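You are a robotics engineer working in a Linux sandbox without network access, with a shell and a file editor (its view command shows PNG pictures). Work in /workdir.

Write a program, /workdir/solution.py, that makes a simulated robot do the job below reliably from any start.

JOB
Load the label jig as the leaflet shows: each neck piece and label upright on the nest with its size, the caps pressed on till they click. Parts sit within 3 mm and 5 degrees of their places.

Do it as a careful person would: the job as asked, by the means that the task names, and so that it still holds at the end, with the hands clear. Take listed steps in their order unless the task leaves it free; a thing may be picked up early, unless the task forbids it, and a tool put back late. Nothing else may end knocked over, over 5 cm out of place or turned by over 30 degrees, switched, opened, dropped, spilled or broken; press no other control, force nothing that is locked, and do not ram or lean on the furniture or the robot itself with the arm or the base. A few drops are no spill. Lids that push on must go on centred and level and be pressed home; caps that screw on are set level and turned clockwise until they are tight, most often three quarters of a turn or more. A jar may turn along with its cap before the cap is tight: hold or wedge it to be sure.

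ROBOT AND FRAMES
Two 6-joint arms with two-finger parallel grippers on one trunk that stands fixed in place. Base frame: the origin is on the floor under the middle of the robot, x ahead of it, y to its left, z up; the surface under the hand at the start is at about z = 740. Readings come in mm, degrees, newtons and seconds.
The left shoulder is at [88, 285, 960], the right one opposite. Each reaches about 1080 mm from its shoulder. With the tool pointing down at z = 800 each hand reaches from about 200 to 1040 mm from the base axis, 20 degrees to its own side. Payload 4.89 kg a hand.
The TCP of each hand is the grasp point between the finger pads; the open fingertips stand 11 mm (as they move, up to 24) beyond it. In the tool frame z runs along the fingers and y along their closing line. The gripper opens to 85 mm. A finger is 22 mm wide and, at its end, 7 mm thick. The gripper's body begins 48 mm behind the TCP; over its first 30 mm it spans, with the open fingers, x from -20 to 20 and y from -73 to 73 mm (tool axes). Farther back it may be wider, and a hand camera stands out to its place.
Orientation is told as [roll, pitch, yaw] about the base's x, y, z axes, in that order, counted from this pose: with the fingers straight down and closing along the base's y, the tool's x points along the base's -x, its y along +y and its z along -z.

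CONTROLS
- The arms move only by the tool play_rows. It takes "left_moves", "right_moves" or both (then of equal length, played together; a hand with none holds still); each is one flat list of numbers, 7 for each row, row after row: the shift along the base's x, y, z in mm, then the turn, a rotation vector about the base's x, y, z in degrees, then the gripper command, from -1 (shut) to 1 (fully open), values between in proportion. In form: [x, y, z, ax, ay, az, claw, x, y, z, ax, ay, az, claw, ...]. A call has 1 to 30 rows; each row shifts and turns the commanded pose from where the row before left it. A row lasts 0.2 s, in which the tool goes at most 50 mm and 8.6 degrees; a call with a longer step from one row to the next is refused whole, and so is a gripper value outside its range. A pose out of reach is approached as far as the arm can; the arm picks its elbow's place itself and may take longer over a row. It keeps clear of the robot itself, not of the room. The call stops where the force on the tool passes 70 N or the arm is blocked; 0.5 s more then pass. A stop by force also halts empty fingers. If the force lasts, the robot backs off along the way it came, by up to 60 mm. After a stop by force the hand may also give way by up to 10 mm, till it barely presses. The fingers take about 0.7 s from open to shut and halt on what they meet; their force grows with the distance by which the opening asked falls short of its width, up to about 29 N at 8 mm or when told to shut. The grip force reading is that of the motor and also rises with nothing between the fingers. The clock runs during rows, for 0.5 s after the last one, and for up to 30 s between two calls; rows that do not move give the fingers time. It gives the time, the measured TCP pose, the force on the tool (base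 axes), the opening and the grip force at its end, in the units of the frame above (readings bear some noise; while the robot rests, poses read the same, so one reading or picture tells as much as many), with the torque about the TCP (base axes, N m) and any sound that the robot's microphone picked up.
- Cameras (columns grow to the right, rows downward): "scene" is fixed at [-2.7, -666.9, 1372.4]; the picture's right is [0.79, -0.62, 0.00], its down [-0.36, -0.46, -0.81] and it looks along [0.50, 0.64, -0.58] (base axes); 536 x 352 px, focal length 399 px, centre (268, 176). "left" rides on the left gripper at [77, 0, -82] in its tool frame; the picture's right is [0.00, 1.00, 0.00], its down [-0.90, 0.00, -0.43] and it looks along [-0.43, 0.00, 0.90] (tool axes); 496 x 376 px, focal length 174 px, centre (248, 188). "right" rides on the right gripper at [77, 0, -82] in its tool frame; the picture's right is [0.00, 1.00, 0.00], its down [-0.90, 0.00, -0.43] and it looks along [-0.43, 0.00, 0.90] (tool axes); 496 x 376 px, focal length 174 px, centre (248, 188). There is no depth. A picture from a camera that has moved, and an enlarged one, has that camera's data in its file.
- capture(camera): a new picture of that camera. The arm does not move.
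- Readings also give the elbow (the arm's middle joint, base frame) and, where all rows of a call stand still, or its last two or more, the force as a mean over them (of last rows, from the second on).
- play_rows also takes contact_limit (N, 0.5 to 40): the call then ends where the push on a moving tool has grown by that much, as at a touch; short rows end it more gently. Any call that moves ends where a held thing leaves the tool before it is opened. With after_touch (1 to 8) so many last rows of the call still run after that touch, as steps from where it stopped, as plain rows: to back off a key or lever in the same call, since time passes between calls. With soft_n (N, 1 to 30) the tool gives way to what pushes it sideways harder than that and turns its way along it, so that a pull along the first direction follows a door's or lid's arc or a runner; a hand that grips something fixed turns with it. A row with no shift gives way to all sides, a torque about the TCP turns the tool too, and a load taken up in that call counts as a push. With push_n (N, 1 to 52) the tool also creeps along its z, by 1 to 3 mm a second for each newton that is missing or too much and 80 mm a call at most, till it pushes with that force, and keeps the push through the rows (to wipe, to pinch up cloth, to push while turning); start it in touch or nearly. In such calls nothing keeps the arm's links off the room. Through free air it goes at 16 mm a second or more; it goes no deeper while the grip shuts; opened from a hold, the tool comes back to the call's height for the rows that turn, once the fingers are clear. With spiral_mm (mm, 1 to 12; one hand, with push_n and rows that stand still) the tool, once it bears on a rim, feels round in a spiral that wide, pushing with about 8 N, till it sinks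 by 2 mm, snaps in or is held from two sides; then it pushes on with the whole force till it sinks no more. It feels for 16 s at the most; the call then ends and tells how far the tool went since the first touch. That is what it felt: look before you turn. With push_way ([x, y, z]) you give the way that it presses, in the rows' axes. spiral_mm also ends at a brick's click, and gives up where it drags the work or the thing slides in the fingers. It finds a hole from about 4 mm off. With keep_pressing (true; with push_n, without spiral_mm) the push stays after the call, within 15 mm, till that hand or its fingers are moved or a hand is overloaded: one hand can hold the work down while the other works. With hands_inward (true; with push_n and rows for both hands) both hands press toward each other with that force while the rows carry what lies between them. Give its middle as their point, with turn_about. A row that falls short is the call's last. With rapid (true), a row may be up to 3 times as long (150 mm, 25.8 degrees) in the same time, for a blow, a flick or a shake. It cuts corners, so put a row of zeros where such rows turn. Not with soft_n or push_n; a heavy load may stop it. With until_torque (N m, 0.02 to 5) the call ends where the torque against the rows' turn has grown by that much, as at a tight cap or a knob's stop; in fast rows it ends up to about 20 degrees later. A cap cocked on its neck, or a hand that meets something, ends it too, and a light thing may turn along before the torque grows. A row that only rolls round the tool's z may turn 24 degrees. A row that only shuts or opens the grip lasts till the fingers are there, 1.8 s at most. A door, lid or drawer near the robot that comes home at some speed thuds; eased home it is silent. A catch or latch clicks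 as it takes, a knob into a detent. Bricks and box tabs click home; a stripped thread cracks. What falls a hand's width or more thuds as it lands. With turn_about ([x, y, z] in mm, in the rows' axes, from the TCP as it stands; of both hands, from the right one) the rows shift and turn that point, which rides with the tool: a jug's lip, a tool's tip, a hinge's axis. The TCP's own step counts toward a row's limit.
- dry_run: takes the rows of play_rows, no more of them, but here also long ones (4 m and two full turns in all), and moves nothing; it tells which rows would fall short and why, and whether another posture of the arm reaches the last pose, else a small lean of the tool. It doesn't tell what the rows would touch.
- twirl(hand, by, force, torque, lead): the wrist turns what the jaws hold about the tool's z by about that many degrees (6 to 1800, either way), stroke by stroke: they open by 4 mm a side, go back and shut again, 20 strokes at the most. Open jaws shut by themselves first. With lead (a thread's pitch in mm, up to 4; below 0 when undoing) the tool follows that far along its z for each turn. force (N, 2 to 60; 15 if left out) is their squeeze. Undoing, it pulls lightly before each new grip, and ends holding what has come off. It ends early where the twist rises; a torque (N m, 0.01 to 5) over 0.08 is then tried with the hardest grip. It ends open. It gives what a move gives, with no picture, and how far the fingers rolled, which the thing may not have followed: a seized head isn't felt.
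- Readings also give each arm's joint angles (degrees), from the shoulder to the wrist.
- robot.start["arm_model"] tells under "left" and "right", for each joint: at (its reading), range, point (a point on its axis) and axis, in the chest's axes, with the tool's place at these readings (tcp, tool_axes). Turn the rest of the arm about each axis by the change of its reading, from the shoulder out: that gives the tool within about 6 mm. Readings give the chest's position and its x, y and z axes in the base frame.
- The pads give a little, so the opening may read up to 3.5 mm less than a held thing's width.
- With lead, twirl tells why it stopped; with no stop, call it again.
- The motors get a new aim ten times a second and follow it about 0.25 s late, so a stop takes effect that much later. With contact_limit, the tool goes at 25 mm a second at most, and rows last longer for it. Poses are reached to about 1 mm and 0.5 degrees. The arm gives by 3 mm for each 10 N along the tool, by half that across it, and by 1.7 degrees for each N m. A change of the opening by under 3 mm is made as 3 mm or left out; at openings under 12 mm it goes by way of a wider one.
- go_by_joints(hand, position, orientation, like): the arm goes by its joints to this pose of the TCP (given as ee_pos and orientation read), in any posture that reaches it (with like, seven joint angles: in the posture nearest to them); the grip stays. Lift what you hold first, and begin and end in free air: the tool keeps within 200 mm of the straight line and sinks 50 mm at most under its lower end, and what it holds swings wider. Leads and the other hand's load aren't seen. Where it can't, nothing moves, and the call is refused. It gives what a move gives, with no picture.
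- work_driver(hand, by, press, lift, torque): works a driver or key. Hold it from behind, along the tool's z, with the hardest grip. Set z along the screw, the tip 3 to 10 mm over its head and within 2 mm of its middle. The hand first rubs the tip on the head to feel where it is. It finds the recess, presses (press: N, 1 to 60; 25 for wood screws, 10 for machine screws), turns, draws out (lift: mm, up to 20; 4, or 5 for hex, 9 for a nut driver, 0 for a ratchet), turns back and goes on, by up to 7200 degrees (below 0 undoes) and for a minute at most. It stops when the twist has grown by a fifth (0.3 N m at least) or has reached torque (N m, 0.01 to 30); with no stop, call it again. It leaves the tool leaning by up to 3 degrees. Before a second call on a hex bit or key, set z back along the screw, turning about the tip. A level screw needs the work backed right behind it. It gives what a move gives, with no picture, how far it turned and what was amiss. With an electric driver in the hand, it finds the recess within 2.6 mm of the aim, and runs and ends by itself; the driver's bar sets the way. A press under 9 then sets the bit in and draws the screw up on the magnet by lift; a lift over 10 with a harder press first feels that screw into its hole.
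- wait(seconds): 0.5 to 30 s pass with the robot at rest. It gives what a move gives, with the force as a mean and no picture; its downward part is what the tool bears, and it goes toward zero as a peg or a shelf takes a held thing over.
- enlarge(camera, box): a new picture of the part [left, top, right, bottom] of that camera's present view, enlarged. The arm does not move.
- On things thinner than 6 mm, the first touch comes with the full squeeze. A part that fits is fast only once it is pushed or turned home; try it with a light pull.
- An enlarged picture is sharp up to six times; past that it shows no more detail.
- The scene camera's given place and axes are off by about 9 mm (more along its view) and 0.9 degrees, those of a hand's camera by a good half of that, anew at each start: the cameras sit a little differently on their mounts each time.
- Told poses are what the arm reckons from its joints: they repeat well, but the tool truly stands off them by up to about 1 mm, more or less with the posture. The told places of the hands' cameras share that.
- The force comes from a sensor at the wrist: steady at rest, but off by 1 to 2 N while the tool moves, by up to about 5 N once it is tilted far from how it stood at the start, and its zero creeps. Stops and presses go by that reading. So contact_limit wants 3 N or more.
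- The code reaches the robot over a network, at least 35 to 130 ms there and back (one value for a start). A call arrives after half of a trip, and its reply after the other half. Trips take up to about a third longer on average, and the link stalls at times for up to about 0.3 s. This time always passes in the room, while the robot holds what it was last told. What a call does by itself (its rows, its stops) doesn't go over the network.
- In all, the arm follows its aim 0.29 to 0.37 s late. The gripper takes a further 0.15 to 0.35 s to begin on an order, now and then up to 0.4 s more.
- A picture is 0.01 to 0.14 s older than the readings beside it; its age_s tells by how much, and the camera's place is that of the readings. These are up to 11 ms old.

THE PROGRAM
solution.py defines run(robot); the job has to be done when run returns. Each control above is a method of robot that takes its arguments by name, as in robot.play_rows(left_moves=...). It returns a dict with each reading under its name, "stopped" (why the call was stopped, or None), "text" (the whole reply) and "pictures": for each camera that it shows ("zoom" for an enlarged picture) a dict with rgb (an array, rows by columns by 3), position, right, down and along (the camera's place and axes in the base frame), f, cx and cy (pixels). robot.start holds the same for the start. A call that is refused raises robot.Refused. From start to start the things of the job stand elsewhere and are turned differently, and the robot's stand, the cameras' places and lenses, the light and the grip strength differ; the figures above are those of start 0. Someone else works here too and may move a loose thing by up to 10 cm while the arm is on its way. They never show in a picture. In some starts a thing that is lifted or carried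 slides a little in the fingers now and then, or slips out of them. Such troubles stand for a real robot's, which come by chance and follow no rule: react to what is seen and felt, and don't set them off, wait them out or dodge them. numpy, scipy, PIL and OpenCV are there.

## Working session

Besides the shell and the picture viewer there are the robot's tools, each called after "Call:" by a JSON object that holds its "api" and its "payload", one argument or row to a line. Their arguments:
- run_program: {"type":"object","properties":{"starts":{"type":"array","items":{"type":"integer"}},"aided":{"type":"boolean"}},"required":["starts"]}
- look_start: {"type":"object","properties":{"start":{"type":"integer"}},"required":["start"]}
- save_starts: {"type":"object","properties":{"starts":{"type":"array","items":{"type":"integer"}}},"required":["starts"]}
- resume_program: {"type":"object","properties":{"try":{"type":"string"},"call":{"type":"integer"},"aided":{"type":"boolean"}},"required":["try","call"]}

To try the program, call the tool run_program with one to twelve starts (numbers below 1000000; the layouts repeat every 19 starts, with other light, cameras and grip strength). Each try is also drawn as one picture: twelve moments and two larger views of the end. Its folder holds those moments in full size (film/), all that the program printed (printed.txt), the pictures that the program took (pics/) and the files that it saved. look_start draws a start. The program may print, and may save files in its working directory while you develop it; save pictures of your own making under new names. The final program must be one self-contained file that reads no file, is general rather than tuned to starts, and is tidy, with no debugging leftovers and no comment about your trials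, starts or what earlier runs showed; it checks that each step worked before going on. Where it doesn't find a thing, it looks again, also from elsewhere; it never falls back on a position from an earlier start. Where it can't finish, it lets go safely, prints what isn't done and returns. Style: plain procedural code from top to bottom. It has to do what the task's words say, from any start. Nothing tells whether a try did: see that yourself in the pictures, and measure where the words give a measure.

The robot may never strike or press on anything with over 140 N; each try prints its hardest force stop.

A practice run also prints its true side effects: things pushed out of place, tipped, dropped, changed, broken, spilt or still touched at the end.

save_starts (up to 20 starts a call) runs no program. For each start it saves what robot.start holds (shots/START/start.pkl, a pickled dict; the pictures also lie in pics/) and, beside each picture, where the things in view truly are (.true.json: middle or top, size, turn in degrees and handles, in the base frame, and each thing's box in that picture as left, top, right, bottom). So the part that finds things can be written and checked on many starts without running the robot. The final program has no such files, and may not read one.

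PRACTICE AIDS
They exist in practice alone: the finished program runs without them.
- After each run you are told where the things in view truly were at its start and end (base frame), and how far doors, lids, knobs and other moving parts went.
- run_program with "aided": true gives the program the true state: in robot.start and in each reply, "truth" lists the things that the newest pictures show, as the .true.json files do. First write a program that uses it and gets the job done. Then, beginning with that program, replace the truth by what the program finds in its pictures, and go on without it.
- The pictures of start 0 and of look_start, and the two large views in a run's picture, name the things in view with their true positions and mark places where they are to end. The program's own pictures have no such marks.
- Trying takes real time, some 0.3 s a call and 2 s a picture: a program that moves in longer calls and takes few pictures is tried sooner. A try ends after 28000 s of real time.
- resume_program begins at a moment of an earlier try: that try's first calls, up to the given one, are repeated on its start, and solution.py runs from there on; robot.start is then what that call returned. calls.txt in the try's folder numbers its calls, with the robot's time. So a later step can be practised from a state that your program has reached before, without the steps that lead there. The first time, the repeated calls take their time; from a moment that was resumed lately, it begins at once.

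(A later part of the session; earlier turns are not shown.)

```bash
cd /workdir && ls && wc -l src/*.py && cat build.sh
```

```text
__pycache__
build.sh
dev
m1.png
m2.png
m3.png
mont.py
pics
runs
shots
solution.py
src
src_022
src_030
src_036
start0
truth.py
  575 src/a_base.py
  330 src/b_see.py
  792 src/c_work.py
 1697 total
#!/bin/bash
cd /workdir; cat src/*.py "$@" > solution.py; python3 -m py_compile solution.py
```

```bash
cd /workdir && cat src/a_base.py
```

```text
"""Load the label jig: pads, neck pieces, window guides, clamp caps, labels.

Poses are 4 x 4 matrices in the base frame (mm). A hand's frame lies at its TCP, with z from the
fingertips to the wrist and y along the closing line. A part's frame lies in the middle of its
underside, with z up and y across the edges that the fingers pinch.
"""
import heapq
import itertools
import re

import cv2
import numpy as np
from scipy import ndimage
from scipy.optimize import least_squares
from scipy.spatial.transform import Rotation

SIDE = {"left": 1, "right": -1}
SIZE_HUES = {"S": 47, "M": 218, "L": 3, "XL": 130}

# The jig, in its own frame: origin in the middle of its top, x away from the robot.
TABLE_Z = 740.0
PLATE_HEIGHT = 12.0
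STICKERS = [(8, 60), (8, -60), (-82, 60), (-82, -60)]
STICKER_TO_NEST = 44.0
STICKER_TO_WINDOW = 43.0
LANE_X = 6.0
POST_Y = 124.0
POST_TOP = 22.0
NEST_WALLS = [(0, 56.1, 20, 1.5), (30.1, 40, 1.5, 8), (-30.1, 40, 1.5, 8)]

# The trays, each in its own frame on its top: half sizes, and the middles and half sizes of their rests.
TRAY_HALF = (165, 134.5)
TRAY_BESIDE_JIG = (-35, 295, -4)
RESTS = {"left": [(x, y, 14.5, 35) for x in (39.5, 122.5) for y in (-68, 68)],
         "right": [(x, 98, 7, 20) for x in (-95, -25, 45, 115)]
         + [(x, y, 5, 15) for x in (-105, 105) for y in (-30, -105)]}

CAMERA_IN_HAND = np.array([-77.0, 0.0, 82.0])
WIDE_BOX = [112, 0, 384, 206]
SAFE_Z = 826.0
STILL = [0.0] * 6

world = {}


class Trouble(Exception):
    """A step that could not be done."""


# ---------------------------------------------------------------- poses

def pose(x=0.0, y=0.0, z=0.0, yaw=0.0, pitch=0.0, roll=0.0):
    T = np.eye(4)
    T[:3, :3] = Rotation.from_euler("xyz", [roll, pitch, yaw], degrees=True).as_matrix()
    T[:3, 3] = x, y, z
    return T


def inverse(T):
    return np.linalg.inv(T)


def carry(T, points):
    """Points of the frame T, or of each in a stack of frames, told in the frame that T is told in."""
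    shift = T[:3, 3] if T.ndim == 2 else T[:, None, :3, 3]
    return np.asarray(points, float) @ np.swapaxes(T[..., :3, :3], -1, -2) + shift


def yaw_of(T):
    return float(np.degrees(np.arctan2(T[1, 0], T[0, 0])))


def pitch_of(T):
    return float(np.degrees(np.arcsin(np.clip(-T[2, 0], -1, 1))))


def tilt_of(T):
    return float(np.degrees(np.arccos(np.clip(T[2, 2], -1, 1))))


def wrap(angle, period=360):
    return (angle + period / 2) % period - period / 2


def raised(T, by):
    return pose(z=by) @ T


def at_height(T, z):
    return raised(T, z - T[2, 3])


def levelled(T):
    return pose(*T[:3, 3], yaw_of(T))


def apart(A, B):
    """Level distance between two poses."""
    return float(np.hypot(*(A[:2, 3] - B[:2, 3])))


# ---------------------------------------------------------------- moving

def reading(hand, name):
    return world["reply"][hand + "_" + name]


def hand_pose(hand):
    roll, pitch, yaw = reading(hand, "orientation")
    return pose(*reading(hand, "ee_pos"), yaw, pitch, roll)


def finger_reach(gap):
    """How far the fingertips stand beyond the TCP at this opening."""
    return float(np.interp(gap, [0, 18, 30, 40, 50, 60, 70, 85],
                           [24.2, 24.5, 23.8, 22.7, 21.2, 19.1, 16.4, 11.2]))


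def rows_between(A, B, step, turn_step=8):
    """Equal rows from A to B. A long turn about the vertical goes by way of yaw 0."""
    swing = yaw_of(B) - yaw_of(A)
    if abs(swing) > 170:
        middle = pose(*(A[:3, 3] + B[:3, 3]) / 2, yaw_of(A) + swing / 2, (pitch_of(A) + pitch_of(B)) / 2)
        return rows_between(A, middle, step, turn_step) + rows_between(middle, B, step, turn_step)
    shift = B[:3, 3] - A[:3, 3]
    turn = Rotation.from_matrix(B[:3, :3] @ A[:3, :3].T).as_rotvec(degrees=True)
    count = int(max(1, np.ceil(np.linalg.norm(shift) / step), np.ceil(np.linalg.norm(turn) / turn_step)))
    return [[*(shift / count), *(turn / count)]] * count


def rows_through(hand, waypoints, step, turn_step=8):
    starts = [hand_pose(hand), *waypoints]
    return [row for A, B in zip(starts, waypoints) for row in rows_between(A, B, step, turn_step)]


def with_claw(hand, rows):
    claw = np.clip(world["gap"][hand] / 42.5 - 1, -1, 1)
    return {hand + "_moves": [float(v) for row in rows for v in (*row, claw)]}


def play(hand, rows, **options):
    """Play rows of six numbers at the hand's present opening. Tells why they stopped, if they did."""
    for first in range(0, len(rows), 30):
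        reply = world["reply"] = world["robot"].play_rows(**with_claw(hand, rows[first:first + 30]), **options)
        world["clicks"] += bool(re.search(r"heard[^\n]*(snap|click)", reply["text"]))
        if reply["stopped"]:
            world["slipped"] |= "left the tool" in reply["stopped"]
            return reply["stopped"]
    return None


def move(hand, *waypoints, step=45, **options):
    """Go in straight lines through the waypoints. Tells why it stopped, if it did."""
    return play(hand, rows_through(hand, waypoints, step) + [STILL], **options)


def set_gap(hand, gap):
    world["gap"][hand] = gap
    play(hand, [STILL] * 2)


def rise(hand, by):
    return move(hand, raised(hand_pose(hand), by), step=20)


def lower(hand, goal, beyond=0.0, step=2.5, force=4):
    """Go down gently to the goal and beyond it till something is touched. Tells how high over the goal it ended."""
    move(hand, raised(goal, 5), raised(goal, -beyond), step=step, contact_limit=force)
    return hand_pose(hand)[2, 3] - goal[2, 3]


def hand_hull(gap):
    """Balls (x, y, z, radius) that stand for the hand at this opening."""
    tip = -finger_reach(gap)
    fingers = [(x, side * (gap / 2 + out), z, 0) for side in (-1, 1) for x in np.linspace(-11, 11, 5)
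               for z in np.arange(tip, 20, 6) for out in (0, 7 if z < tip + 9 else 16)]
    body = [(0, y, z, 20) for y in np.linspace(-1, 1, 5) * (gap / 2 + 11) for z in (45, 70)]
    wrist = [(0, 0, z, 50) for z in range(135, 300, 40)]
    return np.array(fingers + body + wrist + [(*CAMERA_IN_HAND, 28), (-45, 0, 100, 28)])


def solid(T, x, y, z, doubt=0.5):
    """A box that spans these ranges of the frame T; doubt is how much smaller the thing may be."""
    ranges = np.array([x, y, z], float)
    middle, half = T @ pose(*ranges.mean(1)), np.ptp(ranges, axis=1) / 2
    return dict(into=inverse(middle), half=half, top=middle[2, 3] + abs(middle[2, :3]) @ half, doubt=doubt)


def block(T, x, y, half_x, half_y, height, doubt=0.5):
    """A box that stands on the plane z = 0 of the frame T."""
    return solid(T, (x - half_x, x + half_x), (y - half_y, y + half_y), (0, height), doubt)


def clearances(G, hull, solids):
    """How far the hand at G stays from each solid."""
    into = np.array([box["into"] for box in solids]).reshape(-1, 4, 4) @ G
    halves = np.array([box["half"] for box in solids]).reshape(-1, 3, 1)
    outside = abs(into[:, :3, :3] @ hull[:, :3].T + into[:, :3, 3:]) - halves
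    return (np.linalg.norm(np.maximum(outside, 0), axis=1) + np.minimum(outside.max(1), 0) - hull[:, 3]).min(1)


def fits(G, hull, solids):
    return all(clearances(G, hull, solids) > [-box["doubt"] for box in solids])


def terrain(solids):
    """A map of how high the solids reach, a mm to the pixel."""
    heights = np.zeros((1200, 1800), np.float32)
    for box in sorted(solids, key=lambda box: box["top"]):
        corners = carry(inverse(box["into"]), list(itertools.product(*zip(-box["half"], box["half"]))))
        hull = cv2.convexHull(np.round(corners[:, 1::-1] + [900, 0]).astype(np.int32))
        cv2.fillConvexPoly(heights, hull, float(box["top"]))
    return heights


def ground(heights, points):
    """How high the map is under each point."""
    rows, columns = np.round(points[..., 0]).astype(int), np.round(points[..., 1]).astype(int) + 900
    return heights[rows.clip(0, 1199), columns.clip(0, 1799)]


def short_rows(hand, rows):
    """The numbers of the rows that the arm could not follow."""
    text = world["robot"].dry_run(**with_claw(hand, rows))["text"]
    return [int(n) for n in re.findall(r"\d+", text.split("(")[0])] if "short" in text else []


def route(hand, *goals):
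    """Waypoints that lead up to a safe height, across, and down through the goals; None if there is no way."""
    here, hull = hand_pose(hand), hand_hull(world["gap"][hand])
    long_load = world["held"] is not None and world["held"]["kind"] == "guide"
    for height in (SAFE_Z + 24 * long_load, SAFE_Z + 90):
        up, over = (at_height(T, max(T[2, 3], height)) for T in (here, goals[0]))
        moved, turned = up.copy(), over.copy()
        moved[:3, 3], turned[:3, 3] = over[:3, 3], up[:3, 3]
        for across in ([over], [moved, over], [turned, over]):
            waypoints = [up] * bool(up[2, 3] > here[2, 3] + 1) + across + list(goals)[bool(np.allclose(over, goals[0])):]
            rows = rows_through(hand, waypoints, 200, 40)
            short = short_rows(hand, rows) if len(rows) <= 30 else [0]
            if len(rows) in short:
                return None
            if not short and all(fits(G, hull, world["furniture"]) for G in poses_along(here, rows)):
                return waypoints
    return None


def poses_along(T, rows):
    for row in rows:
        T = T.copy()
        T[:3, :3] = Rotation.from_rotvec(row[3:], degrees=True).as_matrix() @ T[:3, :3]
        T[:3, 3] += row[:3]
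        yield T


def travel(hand, goal, gap=None):
    """Go to the goal by a safe way, and to the opening meanwhile."""
    waypoints = route(hand, goal)
    if not waypoints:
        raise Trouble(f"the {hand} hand does not reach {np.round(goal[:3, 3])}")
    if gap is not None:
        world["gap"][hand] = gap
    stopped = move(hand, *waypoints)
    if stopped or np.linalg.norm(hand_pose(hand)[:3, 3] - goal[:3, 3]) > 6:
        raise Trouble(f"the {hand} hand stopped on its way ({stopped or 'it fell short'})")


def park(hand):
    travel(hand, pose(430, world["room"][1, 3] + SIDE[hand] * 400, 1020))


# ---------------------------------------------------------------- pictures

def mounted(picture, mount):
    """The camera's pose, corrected by its mount's error (mm, then degrees, in camera axes)."""
    T = np.eye(4)
    T[:3, :3] = np.stack([picture["right"], picture["down"], picture["along"]], 1)
    T[:3, 3] = picture["position"]
    return T @ pose(*mount[:3], mount[5], mount[4], mount[3])


def make_view(picture, camera):
    rgb = np.asarray(picture["rgb"], np.float32) / world["white"][camera]
    view = dict(picture, rgb=rgb, T=mounted(picture, world["mount"][camera]), hand=None)
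    if camera in SIDE:
        view.update(hand=hand_pose(camera), gap=reading(camera, "finger_gap"))
    view["free"] = free_pixels(view)
    return view


def project(view, points):
    local = (np.asarray(points, float) - view["T"][:3, 3]) @ view["T"][:3, :3]
    depth = np.maximum(local[..., 2:], 1e-3)
    return local[..., :2] / depth * view["f"] + [view["cx"] - 0.5, view["cy"] - 0.5]


def free_pixels(view):
    """Where the hand's own fingers and body do not hide the scene."""
    free = np.ones(view["rgb"].shape[:2], np.uint8)
    if view["hand"] is not None:
        inner, tip = view["gap"] / 2 - 1, -finger_reach(view["gap"]) - 1.5
        boxes = [((-22, 40), (-75, 75), (47, 60))]
        for s in (-1, 1):
            boxes.append(((-13, 13), (s * inner, s * (inner + 11)), (tip, 20)))
            boxes.append(((-13, 13), (s * inner, s * (inner + 17)), (tip + 9, 20)))
            boxes.append(((-20, 20), (s * 0.85 * inner, s * 80), (tip + 36, 50)))
        for box in boxes:
            corners = project(view, carry(view["hand"], list(itertools.product(*box))))
            cv2.fillConvexPoly(free, cv2.convexHull(np.round(corners).astype(np.int32)), 0)
    return free.astype(np.float32)


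def look(hand, box=WIDE_BOX):
    picture = world["robot"].enlarge(camera=hand, box=[float(v) for v in box])["pictures"]["zoom"]
    return make_view(picture, hand)


def look_at(hand, points, margin=12):
    """An enlarged picture of the smallest part of the camera's view that holds the points."""
    whole = world["lens"][hand]
    whole = dict(whole, T=hand_pose(hand) @ whole["in_hand"] @ pose(*world["mount"][hand][:3]))
    height, width = whole["rgb"].shape[:2]
    pixels = project(whole, points)
    low = np.clip(pixels.min(0) - margin, 0, [width, height])
    high = np.clip(pixels.max(0) + margin, 0, [width, height])
    half = np.array([width, height]) / 2 * np.clip(max((high - low) / [width, height]), 1 / 6, 0.98)
    middle = np.clip((low + high) / 2, half, [width, height] - half)
    return look(hand, [*(middle - half), *(middle + half)])


def sample(image, pixels):
    pixels = np.asarray(pixels, np.float32)
    return cv2.remap(image, pixels[..., 0], pixels[..., 1], cv2.INTER_LINEAR)


def grid(half, grain):
    return np.arange(-round(half / grain), round(half / grain) + 1) * grain


def top_view(view, frame, half_x, half_y, grain):
    """The plane z = 0 of the frame as seen from above: colours, where they are valid, and places."""
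    x, y = np.meshgrid(grid(half_x, grain), grid(half_y, grain), indexing="ij")
    places = carry(frame, np.stack([x, y, 0 * x], -1))
    pixels = project(view, places)
    return sample(view["rgb"], pixels), sample(view["free"], pixels) > 0.99, places


def hue_saturation(rgb):
    hsv = cv2.cvtColor(np.asarray(rgb, np.float32), cv2.COLOR_RGB2HSV)
    return hsv[..., 0], hsv[..., 1]


def ramp(value, low, high):
    return np.clip((value - low) / (high - low), 0, 1)


def in_box(x, y, half_x, half_y):
    return (abs(x) <= half_x) & (abs(y) <= half_y)


def search(likeness, frame, grain, pattern, radius, yaws, least, spacing):
    """Scores and poses, best first, where a top view matches a pattern.

    pattern(x, y) gives the area that should be alike and the area that should not.
    """
    x, y = np.meshgrid(grid(radius, grain), grid(radius, grain), indexing="ij")
    best = np.full(likeness.shape, -1.0, np.float32)
    best_yaw = np.zeros(likeness.shape)
    for yaw in yaws:
        c, s = np.cos(np.radians(yaw)), np.sin(np.radians(yaw))
        alike, unlike = pattern(c * x + s * y, c * y - s * x)
        kernel = (alike / alike.sum() - unlike / unlike.sum()).astype(np.float32)
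        score = cv2.filter2D(likeness.astype(np.float32), -1, kernel, borderType=cv2.BORDER_CONSTANT)
        best_yaw[score > best] = yaw
        best = np.maximum(best, score)
    i, j = np.indices(best.shape)
    x, y = (i - (best.shape[0] - 1) / 2) * grain, (j - (best.shape[1] - 1) / 2) * grain
    found = []
    while best.max() > least and len(found) < 16:
        peak = np.unravel_index(best.argmax(), best.shape)
        found.append((float(best[peak]), frame @ pose(x[peak], y[peak], 0, best_yaw[peak])))
        best[np.hypot(x - x[peak], y - y[peak]) < spacing] = -1
    return found


def camera_over(target, distance, yaw=0.0, pitch=0.0, roll=0.0):
    """The hand's pose that has the target in the middle of the wide picture."""
    T = pose(0, 0, 0, yaw, pitch, roll)
    sight = np.array([0.02, 0.0, -1.0])
    T[:3, 3] = np.asarray(target) - T[:3, :3] @ (CAMERA_IN_HAND + distance * sight)
    return T


def stand_over(hand, point, distance):
    """Bring the camera over the point, higher or leaning if need be. Tells whether it got there."""
    for more, pitch in ((0, 0), (0, 12), (60, 0), (60, 20), (120, 0)):
        goal = camera_over(point, distance + more, 0, pitch)
        if route(hand, goal):
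            travel(hand, goal, gap=85)
            return True
    return False


# ---------------------------------------------------------------- the jig and the cameras' mounts

def size_of(rgb):
    """The size that the colourful ones among these pixels stand for, or None."""
    hue, saturation = hue_saturation(np.reshape(rgb, (-1, 1, 3)))
    shares = {size: np.mean((abs(wrap(hue - tone)) < 26) & (saturation > 0.2)) for size, tone in SIZE_HUES.items()}
    size = max(shares, key=shares.get)
    return size if shares[size] > 0.25 else None


def plate_pattern(x, y):
    stickers = sum(in_box(x - sx, y - sy, 9, 25) for sx, sy in STICKERS)
    return stickers, in_box(x + 25, y, 68, 115) & ~(stickers > 0)


def spot_plate(view):
    """The jig's rough pose and the size that each nest's sticker names, or None."""
    area = pose(550, 0, TABLE_Z + PLATE_HEIGHT)
    rgb, valid, _ = top_view(view, area, 350, 500, 2.5)
    colourful = ramp(hue_saturation(rgb)[1], 0.2, 0.4) * valid
    for _, plate in search(colourful, area, 2.5, plate_pattern, 150, range(-60, 61, 3), 0.4, 100):
        sizes = [size_of(top_view(view, plate @ pose(*at), 6, 22, 1)[0]) for at in STICKERS]
        if set(sizes) == set(SIZE_HUES):
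            return plate, sizes
    return None


def find_plate():
    for x, y in ((480, 230), (600, 230), (380, 230), (520, 450)):
        for hand in SIDE:
            travel(hand, pose(x, SIDE[hand] * y, 1080), gap=85)
        for camera in ("left", "right", "scene"):
            found = spot_plate(make_view(world["robot"].capture(camera=camera)["pictures"][camera], camera))
            if found:
                return found
    raise Trouble("the jig was not found")


def has_colour(rgb, index):
    """Which pixels have the colour of a nest's sticker."""
    hue, saturation = hue_saturation(rgb)
    return (abs(wrap(hue - SIZE_HUES[world["sizes"][index]])) < 24) & (saturation > 0.3)


def sticker_middle(view, plate, index, within=28):
    """The middle of a nest's sticker, if the view shows all of it so near to where it should be."""
    grain = 0.3 if within < 50 else 0.6
    rgb, valid, places = top_view(view, plate @ pose(*STICKERS[index]), 9 + within, 25 + within, grain)
    inner = ndimage.binary_erosion(np.ones_like(valid))
    labels, count = ndimage.label(has_colour(rgb, index) & valid)
    for label in np.nonzero(np.bincount(labels.ravel())[1:] > 450 / grain ** 2)[0] + 1:
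        rows, columns = np.nonzero(labels == label)
        hull = cv2.convexHull(np.stack([columns, rows], 1).astype(np.int32))
        patch = cv2.fillConvexPoly(np.zeros(labels.shape, np.uint8), hull, 1) > 0
        short, long = sorted(np.array(cv2.minAreaRect(hull)[1]) * grain)
        whole = abs(long / short - 50 / 18) < 0.3 and abs(long - 50) < 10
        if whole and (valid & inner)[ndimage.binary_dilation(patch, iterations=3)].all():
            return places[patch].mean(0)
    return None


def calibrate(hand, plate):
    """Look at the jig from several sides to learn the camera's mount and where this hand finds the jig."""
    travel(hand, camera_over(carry(plate, [-37, 0, 0]), 260, yaw_of(plate), 5))
    views = [look(hand)]
    plate, world["sizes"] = spot_plate(views[0]) or (plate, world["sizes"])
    for aside, distance, *turn in ((0, 185, 90, 15, 0), (0, 185, 0, 28, 0), (110, 200, 0, 0, 0), (0, 170, 0, 0, 0),
                                   (-110, 200, 0, 0, 0), (0, 185, -90, 15, 0), (0, 240, -90, 0, 0),
                                   (0, 200, 0, 10, 18 * SIDE[hand])):
        turn[0] += yaw_of(plate)
        travel(hand, camera_over(carry(plate, [-37, aside, 0]), distance, *turn))
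        views.append(look_at(hand, carry(plate, list(itertools.product((-100, 26), (-95, 95), [0])))))
    bare, _, _ = top_view(views[0], plate, 90, 130, 2)
    bare = bare[(bare.max(-1) < 235) & (bare.min(-1) > 60)]
    white = np.median(bare / bare.mean(-1, keepdims=True), 0)
    world["white"][hand] = white
    views = [dict(view, rgb=view["rgb"] / white) for view in views]
    guess = [0] * 6 + [*plate[:3, 3], yaw_of(plate)]
    for _ in range(2):
        views = [dict(view, T=mounted(view, guess[:6])) for view in views]
        seen = []
        for view, index in itertools.product(views, range(4)):
            middle = sticker_middle(view, pose(*guess[6:]), index)
            if middle is not None:
                seen.append((view, index, project(view, middle)))
        if len(seen) < 14:
            raise Trouble(f"the {hand} camera sees too little of the jig")

        def misfit(v):
            return np.concatenate([
                project(dict(view, T=mounted(view, v[:6])), carry(pose(*v[6:]), [*STICKERS[index], 0])) - pixel
                for view, index, pixel in seen])
        guess = least_squares(misfit, guess, loss="soft_l1", f_scale=0.5).x
    if np.median(abs(misfit(guess))) > 1:
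        raise Trouble(f"the {hand} camera's views of the jig do not agree")
    world["mount"][hand] = guess[:6]
    world["plate"][hand] = pose(*guess[6:])


def jig_in_place(view, plate):
    """Whether the view shows a corner of a sticker just where it should be."""
    x, y = np.meshgrid(grid(5.5, 0.5), grid(5.5, 0.5), indexing="ij")
    for index, side, end in itertools.product(range(4), (-1, 1), (-1, 1)):
        rgb, valid, _ = top_view(view, plate @ pose(*STICKERS[index]) @ pose(9 * side, 25 * end), 5.5, 5.5, 0.5)
        coloured, outward = has_colour(rgb, index), np.maximum(x * side, y * end)
        if valid.all() and coloured[outward < -1.2].mean() > 0.9 and coloured[outward > 1.2].mean() < 0.04:
            return True
    return False


def follow_jig(hand):
    """Make sure that the jig still stands where it did, and find it anew if not. Tells whether the hand moved."""
    plate = world["plate"][hand]
    known = carry(plate, [(*at, 0) for at in STICKERS])
    if jig_in_place(look_at(hand, known, 45), plate):
        return False
    for aside, distance in ((0, 260), (-110, 320), (110, 320), (0, 400)):
        travel(hand, camera_over(known.mean(0) + [0, aside, 0], distance))
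        view = look(hand)
        middles = [sticker_middle(view, plate, index, 140) for index in range(4)]
        pairs = np.array([(a, b) for a, b in zip(known, middles) if b is not None])
        if len(pairs) < 2:
            continue
        moved = least_squares(lambda v: (carry(pose(*v[:2], 0, v[2]), pairs[:, 0]) - pairs[:, 1]).ravel(), [0] * 3)
        if abs(moved.fun).max() < 1:
            if abs(pairs[:, 0] - pairs[:, 1]).max() > 1.2:
                shift = pose(*moved.x[:2], 0, moved.x[2])
                world["plate"] = {name: shift @ T for name, T in world["plate"].items()}
                for part in world["parts"]:
                    if part["place"] is not None:
                        part["T"] = shift @ part["T"]
            return True
    raise Trouble("the jig is no longer to be seen")


def mark_room(room):
    """Mark out the leaflet's stand, the cloth and the bin; room is where the jig belongs between the trays."""
    stand = room @ pose(150, 0, -PLATE_HEIGHT, pitch=30)
    world.update(room=room, furniture=[solid(stand, (0, 100), (-330, 330), (0, 70), 32),
                                       solid(stand, (0, 100), (-330, 330), (70, 290), 12),
                                       solid(room, (-5, 150), (-700, -420), (-12, 65), 12),
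                                       solid(room, (155, 450), (-700, -395), (-12, 130), 12)])


def learn_jig():
    """Find the jig and calibrate both hands on it."""
    for _ in range(3):
        plate, world["sizes"] = find_plate()
        if not world["furniture"]:
            mark_room(plate)
        try:
            for hand, other in (("right", "left"), ("left", "right")):
                park(other)
                calibrate(hand, plate)
            if apart(*world["plate"].values()) < 5:
                return
        except Trouble as trouble:
            print(f"Trying again: {trouble}.")
    raise Trouble("the jig could not be measured")


def begin(robot):
    world.clear()
    world.update(robot=robot, reply=robot.start, gap=dict(left=85, right=85), room=pose(), plate={}, tray={}, lens={},
                 furniture=[], parts=[], tried=[], failed=[], held=None, slipped=False, lost_at=None,
                 false=[], clicks=0, clicked=set())
    world["mount"] = {camera: np.zeros(6) for camera in ("left", "right", "scene")}
    world["white"] = {camera: np.ones(3, np.float32) for camera in ("left", "right", "scene")}
    for hand in SIDE:
        picture = robot.start["pictures"][hand]
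        world["lens"][hand] = dict(picture, in_hand=inverse(hand_pose(hand)) @ mounted(picture, np.zeros(6)))
```

```bash
cd /workdir && cat src/b_see.py
```

```text
# ---------------------------------------------------------------- what the parts look like

PAD_HALF = (54.1, 28.05)
NECK_HALF_WIDTH = {"S": 47.5, "M": 49.0, "L": 50.5, "XL": 52.0, None: 49.75}
LABEL_HALF_LENGTH = {"S": 28.1, "M": 28.4, "L": 28.7, "XL": 29.0, None: 28.55}
CAP_RADIUS, CAP_HEIGHT = 9.0, 17.0

# The boxes that each kind of part fills: x and y of the middle, half length, half width, height.
BULK = {"pad": [(0, 0, 54, 28, 8)], "neck piece": [(0, 0, 50, 27, 1.5)], "cap": [(0, 0, 8.5, 8.5, 17)],
        "label": [(0, 0, 29, 14, 0.5)],
        "guide": [(0, 19.6, 135, 2.4, 3), (0, -19.6, 135, 2.4, 3), (0, 0, 28, 22, 3), (113.5, 0, 21.5, 22, 3),
                  (-113.5, 0, 21.5, 22, 3), (0, 0, 15, 7, 21)]}
LOOSE_SLACK = (10, 10, 8, 10, 6, 8)


def redness(rgb):
    return ramp(rgb[..., 0] / (rgb[..., 1] + 3), 1.45, 2.1)


def oliveness(rgb):
    red, green, blue = np.moveaxis(rgb + 1, -1, 0)
    return np.minimum(ramp(green / red, 0.8, 0.97), ramp(green / blue, 1.15, 1.55))


def darkness(rgb, width):
    """How much darker each pixel is than what lies round it, for things narrower than width pixels."""
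    value = rgb.max(-1).astype(np.float32)
    around = cv2.morphologyEx(value, cv2.MORPH_CLOSE, np.ones((int(width) | 1,) * 2, np.uint8))
    return 1 - (value + 1) / (around + 1)


def without_holes(image, width):
    disc = cv2.getStructuringElement(cv2.MORPH_ELLIPSE, (int(width) | 1,) * 2)
    return cv2.morphologyEx(image.astype(np.float32), cv2.MORPH_CLOSE, disc)


def likeness(kind, rgb, grain):
    """How much each pixel, grain mm wide, looks like a part of this kind."""
    if kind == "tray":
        return ramp(hue_saturation(rgb)[1], 0.15, 0.35)
    if kind == "pad":
        return redness(rgb)
    if kind == "neck piece":
        return without_holes(oliveness(rgb), 6 / grain)
    if kind == "cap":
        return -np.log(rgb.max(-1) + 15)
    return darkness(rgb, max(3, 5 / grain)) * (4.5 if kind == "guide" else 2.2)


def in_neck(x, y, grown):
    inside = np.hypot(x / (50 + grown), (y - 27) / (54 + grown)) <= 1
    return inside & (y <= 20 + grown + 7 * (x / 50) ** 2)


def tray_pattern(x, y):
    inside = in_box(x, y, *TRAY_HALF)
    return inside & ~in_box(x, y, *np.subtract(TRAY_HALF, 16)), in_box(x, y, *np.add(TRAY_HALF, 16)) & ~inside


def pad_pattern(x, y):
    return in_box(x, y, 53, 27), in_box(x, y, 62, 36) & ~in_box(x, y, 56, 30)


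def neck_pattern(x, y):
    return in_neck(x, y, -1), in_neck(x, y, 8) & ~in_neck(x, y, 2)


def label_pattern(x, y):
    return in_box(x, y, 27, 13), in_box(x, y, 36, 22) & ~in_box(x, y, 31, 17)


def knob_pattern(x, y):
    return in_box(x, y, 15, 6.5), in_box(x, y, 28, 18) & ~in_box(x, y, 22, 12)


def cap_pattern(x, y):
    return np.hypot(x, y) < 8, abs(np.hypot(x, y) - 18) < 2.5


# For each kind: its pattern, the pattern's radius, the turns to try, the height of the pattern over
# the underside, the least score of a find and the least distance between two parts.
SEARCH = {
    "pad": (pad_pattern, 74, range(0, 180, 4), 7, 0.55, 45),
    "neck piece": (neck_pattern, 70, range(0, 360, 5), 1.5, 0.55, 35),
    "guide": (knob_pattern, 34, range(0, 180, 4), 13, 0.72, 30),
    "cap": (cap_pattern, 22, [0], 9, 0.4, 15),
    "label": (label_pattern, 44, range(0, 180, 5), 0, 0.25, 32),
}


def spot(view, kind, centre, half):
    """Rough poses, best first, of the parts of a kind that lie within half of the centre and as high."""
    pattern, radius, yaws, height, least, spacing = SEARCH[kind]
    frame = pose(*centre[:2], centre[2] + height)
    grain = 1.0 if kind in ("guide", "label") else 1.5
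    rgb, valid, _ = top_view(view, frame, half + radius, half + radius, grain)
    if kind == "label":
        contrast = np.interp(np.linalg.norm(view["T"][:3, 3] - centre) / view["f"], [0.4, 1], [0.45, 0.2])
        alike = ramp(darkness(rgb, 5 / grain), contrast / 5, contrast) * valid
    elif kind in ("guide", "cap"):
        alike = ramp(darkness(rgb, 45 / grain), 0.25, 0.6) * ramp(np.ptp(rgb, axis=-1), 60, 30) * valid
    else:
        alike = likeness(kind, rgb, grain) * valid
    found = search(alike, frame, grain, pattern, radius, yaws, least, spacing)
    return [raised(T, -height) for _, T in found if apart(T, frame) < half * 1.42]


def trace(corners, spacing, closed=True):
    """Points along a chain of corners, and the chain's direction at each."""
    corners = np.asarray(corners, float)
    points, tangents = [], []
    for a, b in zip(corners, np.roll(corners, -1, 0) if closed else corners[1:]):
        length = np.linalg.norm(b - a)
        count = max(1, round(length / spacing))
        points += [a + (b - a) * (i + 0.5) / count for i in range(count)]
        tangents += [(b - a) / length] * count
    return np.array(points), np.array(tangents)


def oblong(x0, x1, half_y, z, spacing):
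    """The sides of an oblong, anticlockwise and short of its corners."""
    points, tangents = trace([(x0, -half_y, z), (x1, -half_y, z), (x1, half_y, z), (x0, half_y, z)], spacing)
    keep = np.maximum(half_y - abs(points[:, 1]), np.minimum(points[:, 0] - x0, x1 - points[:, 0])) > 2.5
    return points[keep], tangents[keep]


def outline(kind, size, view, T):
    """The part's outline in this view as points and directions in its own frame."""
    if kind == "tray":
        return oblong(-TRAY_HALF[0], *TRAY_HALF, 0, 5)
    if kind == "label":
        return oblong(2.1 - LABEL_HALF_LENGTH[size], LABEL_HALF_LENGTH[size] - 2.1, 12.15, 0.3, 1.5)
    if kind == "guide":
        windows = oblong(27.85, 92.15, 17.2, 3, 3), oblong(-92.15, -27.85, 17.2, 3, 3)
        return [np.concatenate(both) for both in zip(*windows)]
    if kind == "cap":
        angles = np.radians(np.arange(0, 360, 7.5))
        body = np.array([(r * np.cos(a), r * np.sin(a), z) for a in angles
                         for r, z in ((CAP_RADIUS, 0), (CAP_RADIUS, 15), (8.4, 16.4), (7, CAP_HEIGHT))])
        hull = cv2.convexHull(project(view, carry(T, body)).astype(np.float32), clockwise=True, returnPoints=False)
        return trace(body[hull.ravel()], 0.7)
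    if kind == "pad":
        squeezed = min(PAD_HALF[1], view["gap"] / 2)
        (points, tangents), height, rounding = oblong(-PAD_HALF[0], PAD_HALF[0], squeezed, 0, 3), 8.0, 2.4
    else:
        half = NECK_HALF_WIDTH[size]
        rim = [(-half * np.cos(a), 27 - 54 * np.sin(a), 0) for a in np.linspace(0.04, np.pi - 0.04, 50)]
        hem = [(half * u, 20 + 7 * u * u, 0) for u in np.linspace(0.94, -0.94, 40)]
        points, tangents = (np.concatenate(both) for both in zip(trace(rim, 3, False), trace(hem, 3, False)))
        height, rounding = 1.5, 0.75
    outward = np.cross(tangents, [0, 0, 1])
    sight = carry(inverse(T), view["T"][:3, 3]) - points
    slant = np.arctan2((sight * outward).sum(1), sight[:, 2])
    points[:, 2] = np.where(slant > 0, rounding, height - rounding) - rounding * np.sin(slant)
    return points - outward * (rounding * (1 - np.cos(slant)))[:, None], tangents


def find_edges(view, image, T, points, tangents, reach, line):
    """Look across the outline, reach mm either way, for its edge or for the middle of its dark line.

    Gives the points that are in sight against a background unlike the part, the pixel found for each,
    the direction across, the mm in a pixel, and whether anything was found there.
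    """
    pixels = project(view, carry(T, points))
    along = project(view, carry(T, points + 0.1 * tangents)) - pixels
    across = along[:, ::-1] * [-1, 1] / (np.linalg.norm(along, axis=1, keepdims=True) + 1e-9)
    scale = (carry(T, points) - view["T"][:3, 3]) @ view["T"][:3, 2] / view["f"]
    offsets = grid(reach / np.median(scale) + 4, 0.5)
    rays = pixels[:, None] + across[:, None] * offsets[None, :, None]
    seen = sample(view["free"], rays).min(1) > 0.99
    if line:
        strength = ndimage.gaussian_filter1d(sample(image, rays), max(1.5, 0.9 / np.median(scale)), axis=1)
    else:
        strength = -8 * ndimage.gaussian_filter1d(sample(image, rays), 2.5, axis=1, order=1)
        seen &= sample(image, rays[:, -4:]).mean(1) < 0.5
    rows = np.arange(len(points))
    nearness = 1 - 0.4 * (offsets / offsets[-1]) ** 2
    peak = (strength * nearness)[:, 7:-7].argmax(1) + 7
    near = peak[:, None] + np.arange(-6, 7)
    if line:
        weights = np.maximum(strength[rows[:, None], near] - 0.7 * strength[rows, peak][:, None], 1e-6)
        shift = (weights * offsets[near]).sum(1) / weights.sum(1)
    else:
        colours = sample(view["rgb"], rays)[rows[:, None], near]
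        step = colours[:, :2].mean(1) - colours[:, -2:].mean(1)
        inside = ((colours - colours[:, -2:].mean(1)[:, None]) * step[:, None]).sum(-1) / (
            (step ** 2).sum(-1, keepdims=True) + 1e-6)
        shift = offsets[peak] + (np.clip(inside, 0, 1).sum(1) - 6.5) * 0.5
    found = strength[rows, peak] > 0.25
    return [v[seen] for v in (points, pixels + across * shift[:, None], across, scale, found)]


def fit(views, kind, size, T, slack, in_sight=0.6):
    """Refine a part's pose from its outline. slack: how far (mm, degrees) x, y, z, yaw, pitch, roll may be off.

    Gives the pose and the share of the outline in sight that the pictures bear out.
    """
    images = [likeness(kind, view["rgb"], np.linalg.norm(T[:3, 3] - view["T"][:3, 3]) / view["f"])
              for view in views]
    first, change = T, np.zeros(6)
    for reach in (min(6, max(slack[:3])), 3, 1.2):
        edges = [find_edges(view, image, T, *outline(kind, size, view, T), reach, kind in ("guide", "label"))
                 for view, image in zip(views, images)]
        found = np.concatenate([edge[4] for edge in edges])
        if found.sum() < 15:
            return first, 0.0

        def misfit(v):
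            return np.concatenate([
                ((project(view, carry(first @ pose(*v), points)) - pixels) * across).sum(1) * scale
                for view, (points, pixels, across, scale, _) in zip(views, edges)])[found]

        def cost(v):
            error = misfit(v) / (reach / 5)
            return np.concatenate([np.sign(error) * np.sqrt(np.log1p(error ** 2)) * 0.5, v / slack])
        change = least_squares(cost, change, x_scale=np.minimum(slack, 1)).x
        T = first @ pose(*change)
    whole = sum(len(outline(kind, size, view, T)[0]) for view in views)
    return T, float((abs(misfit(change)) < 0.5).sum() / max(len(found), in_sight * whole))


def best_fit(views, kind, size, starts, slack, in_sight=0.6):
    """The best of the fits from these poses; a good one ends the search."""
    best = starts[0], 0.0
    for start in starts:
        T, support = fit(views, kind, size, start, slack, in_sight)
        if support > best[1] + 0.03:
            best = T, support
        if support > 0.85:
            break
    return best


def marked_size(view, kind, T):
    """The size that the coloured mark on a neck piece or label names, or None."""
    mark = (pose(-38.5, 10.3, 1.5), 5.5, 5.5) if kind == "neck piece" else (pose(19.6, 0, 0.3), 4.5, 10)
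    rgb, valid, _ = top_view(view, T @ mark[0], *mark[1:], 0.4)
    if valid.mean() < 0.4:
        return None
    rgb = rgb[valid]
    if kind == "label":
        return size_of(rgb[rgb.max(-1) >= np.percentile(rgb.max(-1), 25)])
    cloth = np.median(hue_saturation(top_view(view, T @ pose(0, -5, 1.5), 20, 10, 1)[0])[1])
    hue, saturation = hue_saturation(rgb[:, None])
    return size_of(np.where((abs(hue - 55) < 35) & (saturation < 1.35 * cloth), 128, rgb))


def middle_of(part):
    return carry(part["T"], [0, 0, CAP_HEIGHT / 2 if part["kind"] == "cap" else 0])


def extent(kind):
    return np.max(BULK[kind], 0)[2:]


def look_at_part(hand, kind, T, around=12):
    x, y, z = extent(kind)
    return look_at(hand, carry(T, list(itertools.product((-x - around, x + around), (-y - around, y + around), (0, z)))))


def bore_showing(views, T):
    """How much darker the bore is than its rim in the view that faces the cap's open end best; 0.2 if none does."""
    facing = [-carry(inverse(T), view["T"][:3, 3])[2] / np.linalg.norm(view["T"][:3, 3] - T[:3, 3]) for view in views]
    contrasts = []
    for view in (view for view, cosine in zip(views, facing) if cosine > max(0.2, 0.7 * max(facing))):
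        value = top_view(view, T, 7, 7, 0.25)[0].max(-1)
        radius = np.hypot(*np.meshgrid(grid(7, 0.25), grid(7, 0.25)))
        contrasts.append(1 - np.percentile(value[radius < 3.3], 30) / np.percentile(value[abs(radius - 6) < 1], 30))
    return max(contrasts, default=0.2)


def fit_cap(views, middle):
    """The pose of a cap, whether it stands, lies or is upside down, and how well the views bear it out."""
    guesses = [(pose(*middle), (10, 10, 10, 0.01, 1, 1))]
    guesses += [(pose(*middle, yaw, 90), (10, 10, 10, 0.01, 5, 30)) for yaw in range(0, 180, 30)]
    T, support = max((fit(views, "cap", None, T @ pose(z=-CAP_HEIGHT / 2), slack) for T, slack in guesses),
                     key=lambda result: result[1])
    return max(T, T @ pose(z=CAP_HEIGHT, pitch=180), key=lambda T: bore_showing(views, T)), support


def recognise(view, kind, centre, half):
    """The part of this kind that the view shows best within half of the centre, or None."""
    found = []
    for T in spot(view, kind, centre, half)[:2]:
        size = None
        if kind == "cap":
            T, support = fit_cap([view], raised(T, CAP_HEIGHT / 2)[:3, 3])
        elif kind == "guide":
            T, support = best_fit([view], kind, None, [T @ pose(yaw=yaw) for yaw in (0, -4, 4, -8, 8)], LOOSE_SLACK)
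        elif kind == "pad":
            T, support = fit([view], kind, None, T, LOOSE_SLACK)
        else:
            starts = [T @ pose(*shift) for shift in ((0, 0), (4, 0), (-4, 0), (0, 4), (0, -4))]
            T, _ = best_fit([view], kind, None, starts, (10, 10, 1, 10, 1, 1))
            if kind == "label" and not marked_size(view, kind, T):
                T = T @ pose(yaw=180)
            size = marked_size(view, kind, T)
            T, support = fit([view], kind, size, T, LOOSE_SLACK) if size else (T, 0)
        if support > 0.35 and -15 < T[2, 3] - TABLE_Z < 60:
            found.append(dict(kind=kind, size=size, T=T, support=support, place=None))
        if support > 0.8:
            break
    return max(found, key=lambda part: part["support"], default=None)


def locate_tray(hand):
    """Measure where the tray on this hand's side stands."""
    x, y, z = TRAY_BESIDE_JIG
    tray = world["tray"].get(hand, world["plate"][hand] @ pose(x, SIDE[hand] * y, z))
    for distance in (340, 380, 440):
        if stand_over(hand, tray[:3, 3], distance):
            view = look(hand)
            rgb, valid, _ = top_view(view, tray, 330, 330, 3)
            alike = np.where(valid, likeness("tray", rgb, 3), 0.5)
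            found = search(alike, tray, 3, tray_pattern, 240, range(-30, 31, 2), 0.25, 200)
            tray = found[0][1] if found else tray
            measured, support = fit([view], "tray", None, tray, (10, 10, 0.01, 3, 0.01, 0.01))
            if support > 0.5:
                world["tray"][hand] = measured
                return
    raise Trouble(f"the {hand} tray was not found")


def learn_room():
    learn_jig()
    for hand in SIDE:
        locate_tray(hand)
        park(hand)
    x, y, z = TRAY_BESIDE_JIG
    mark_room(world["tray"]["left"] @ pose(-x, -y, -z))
```

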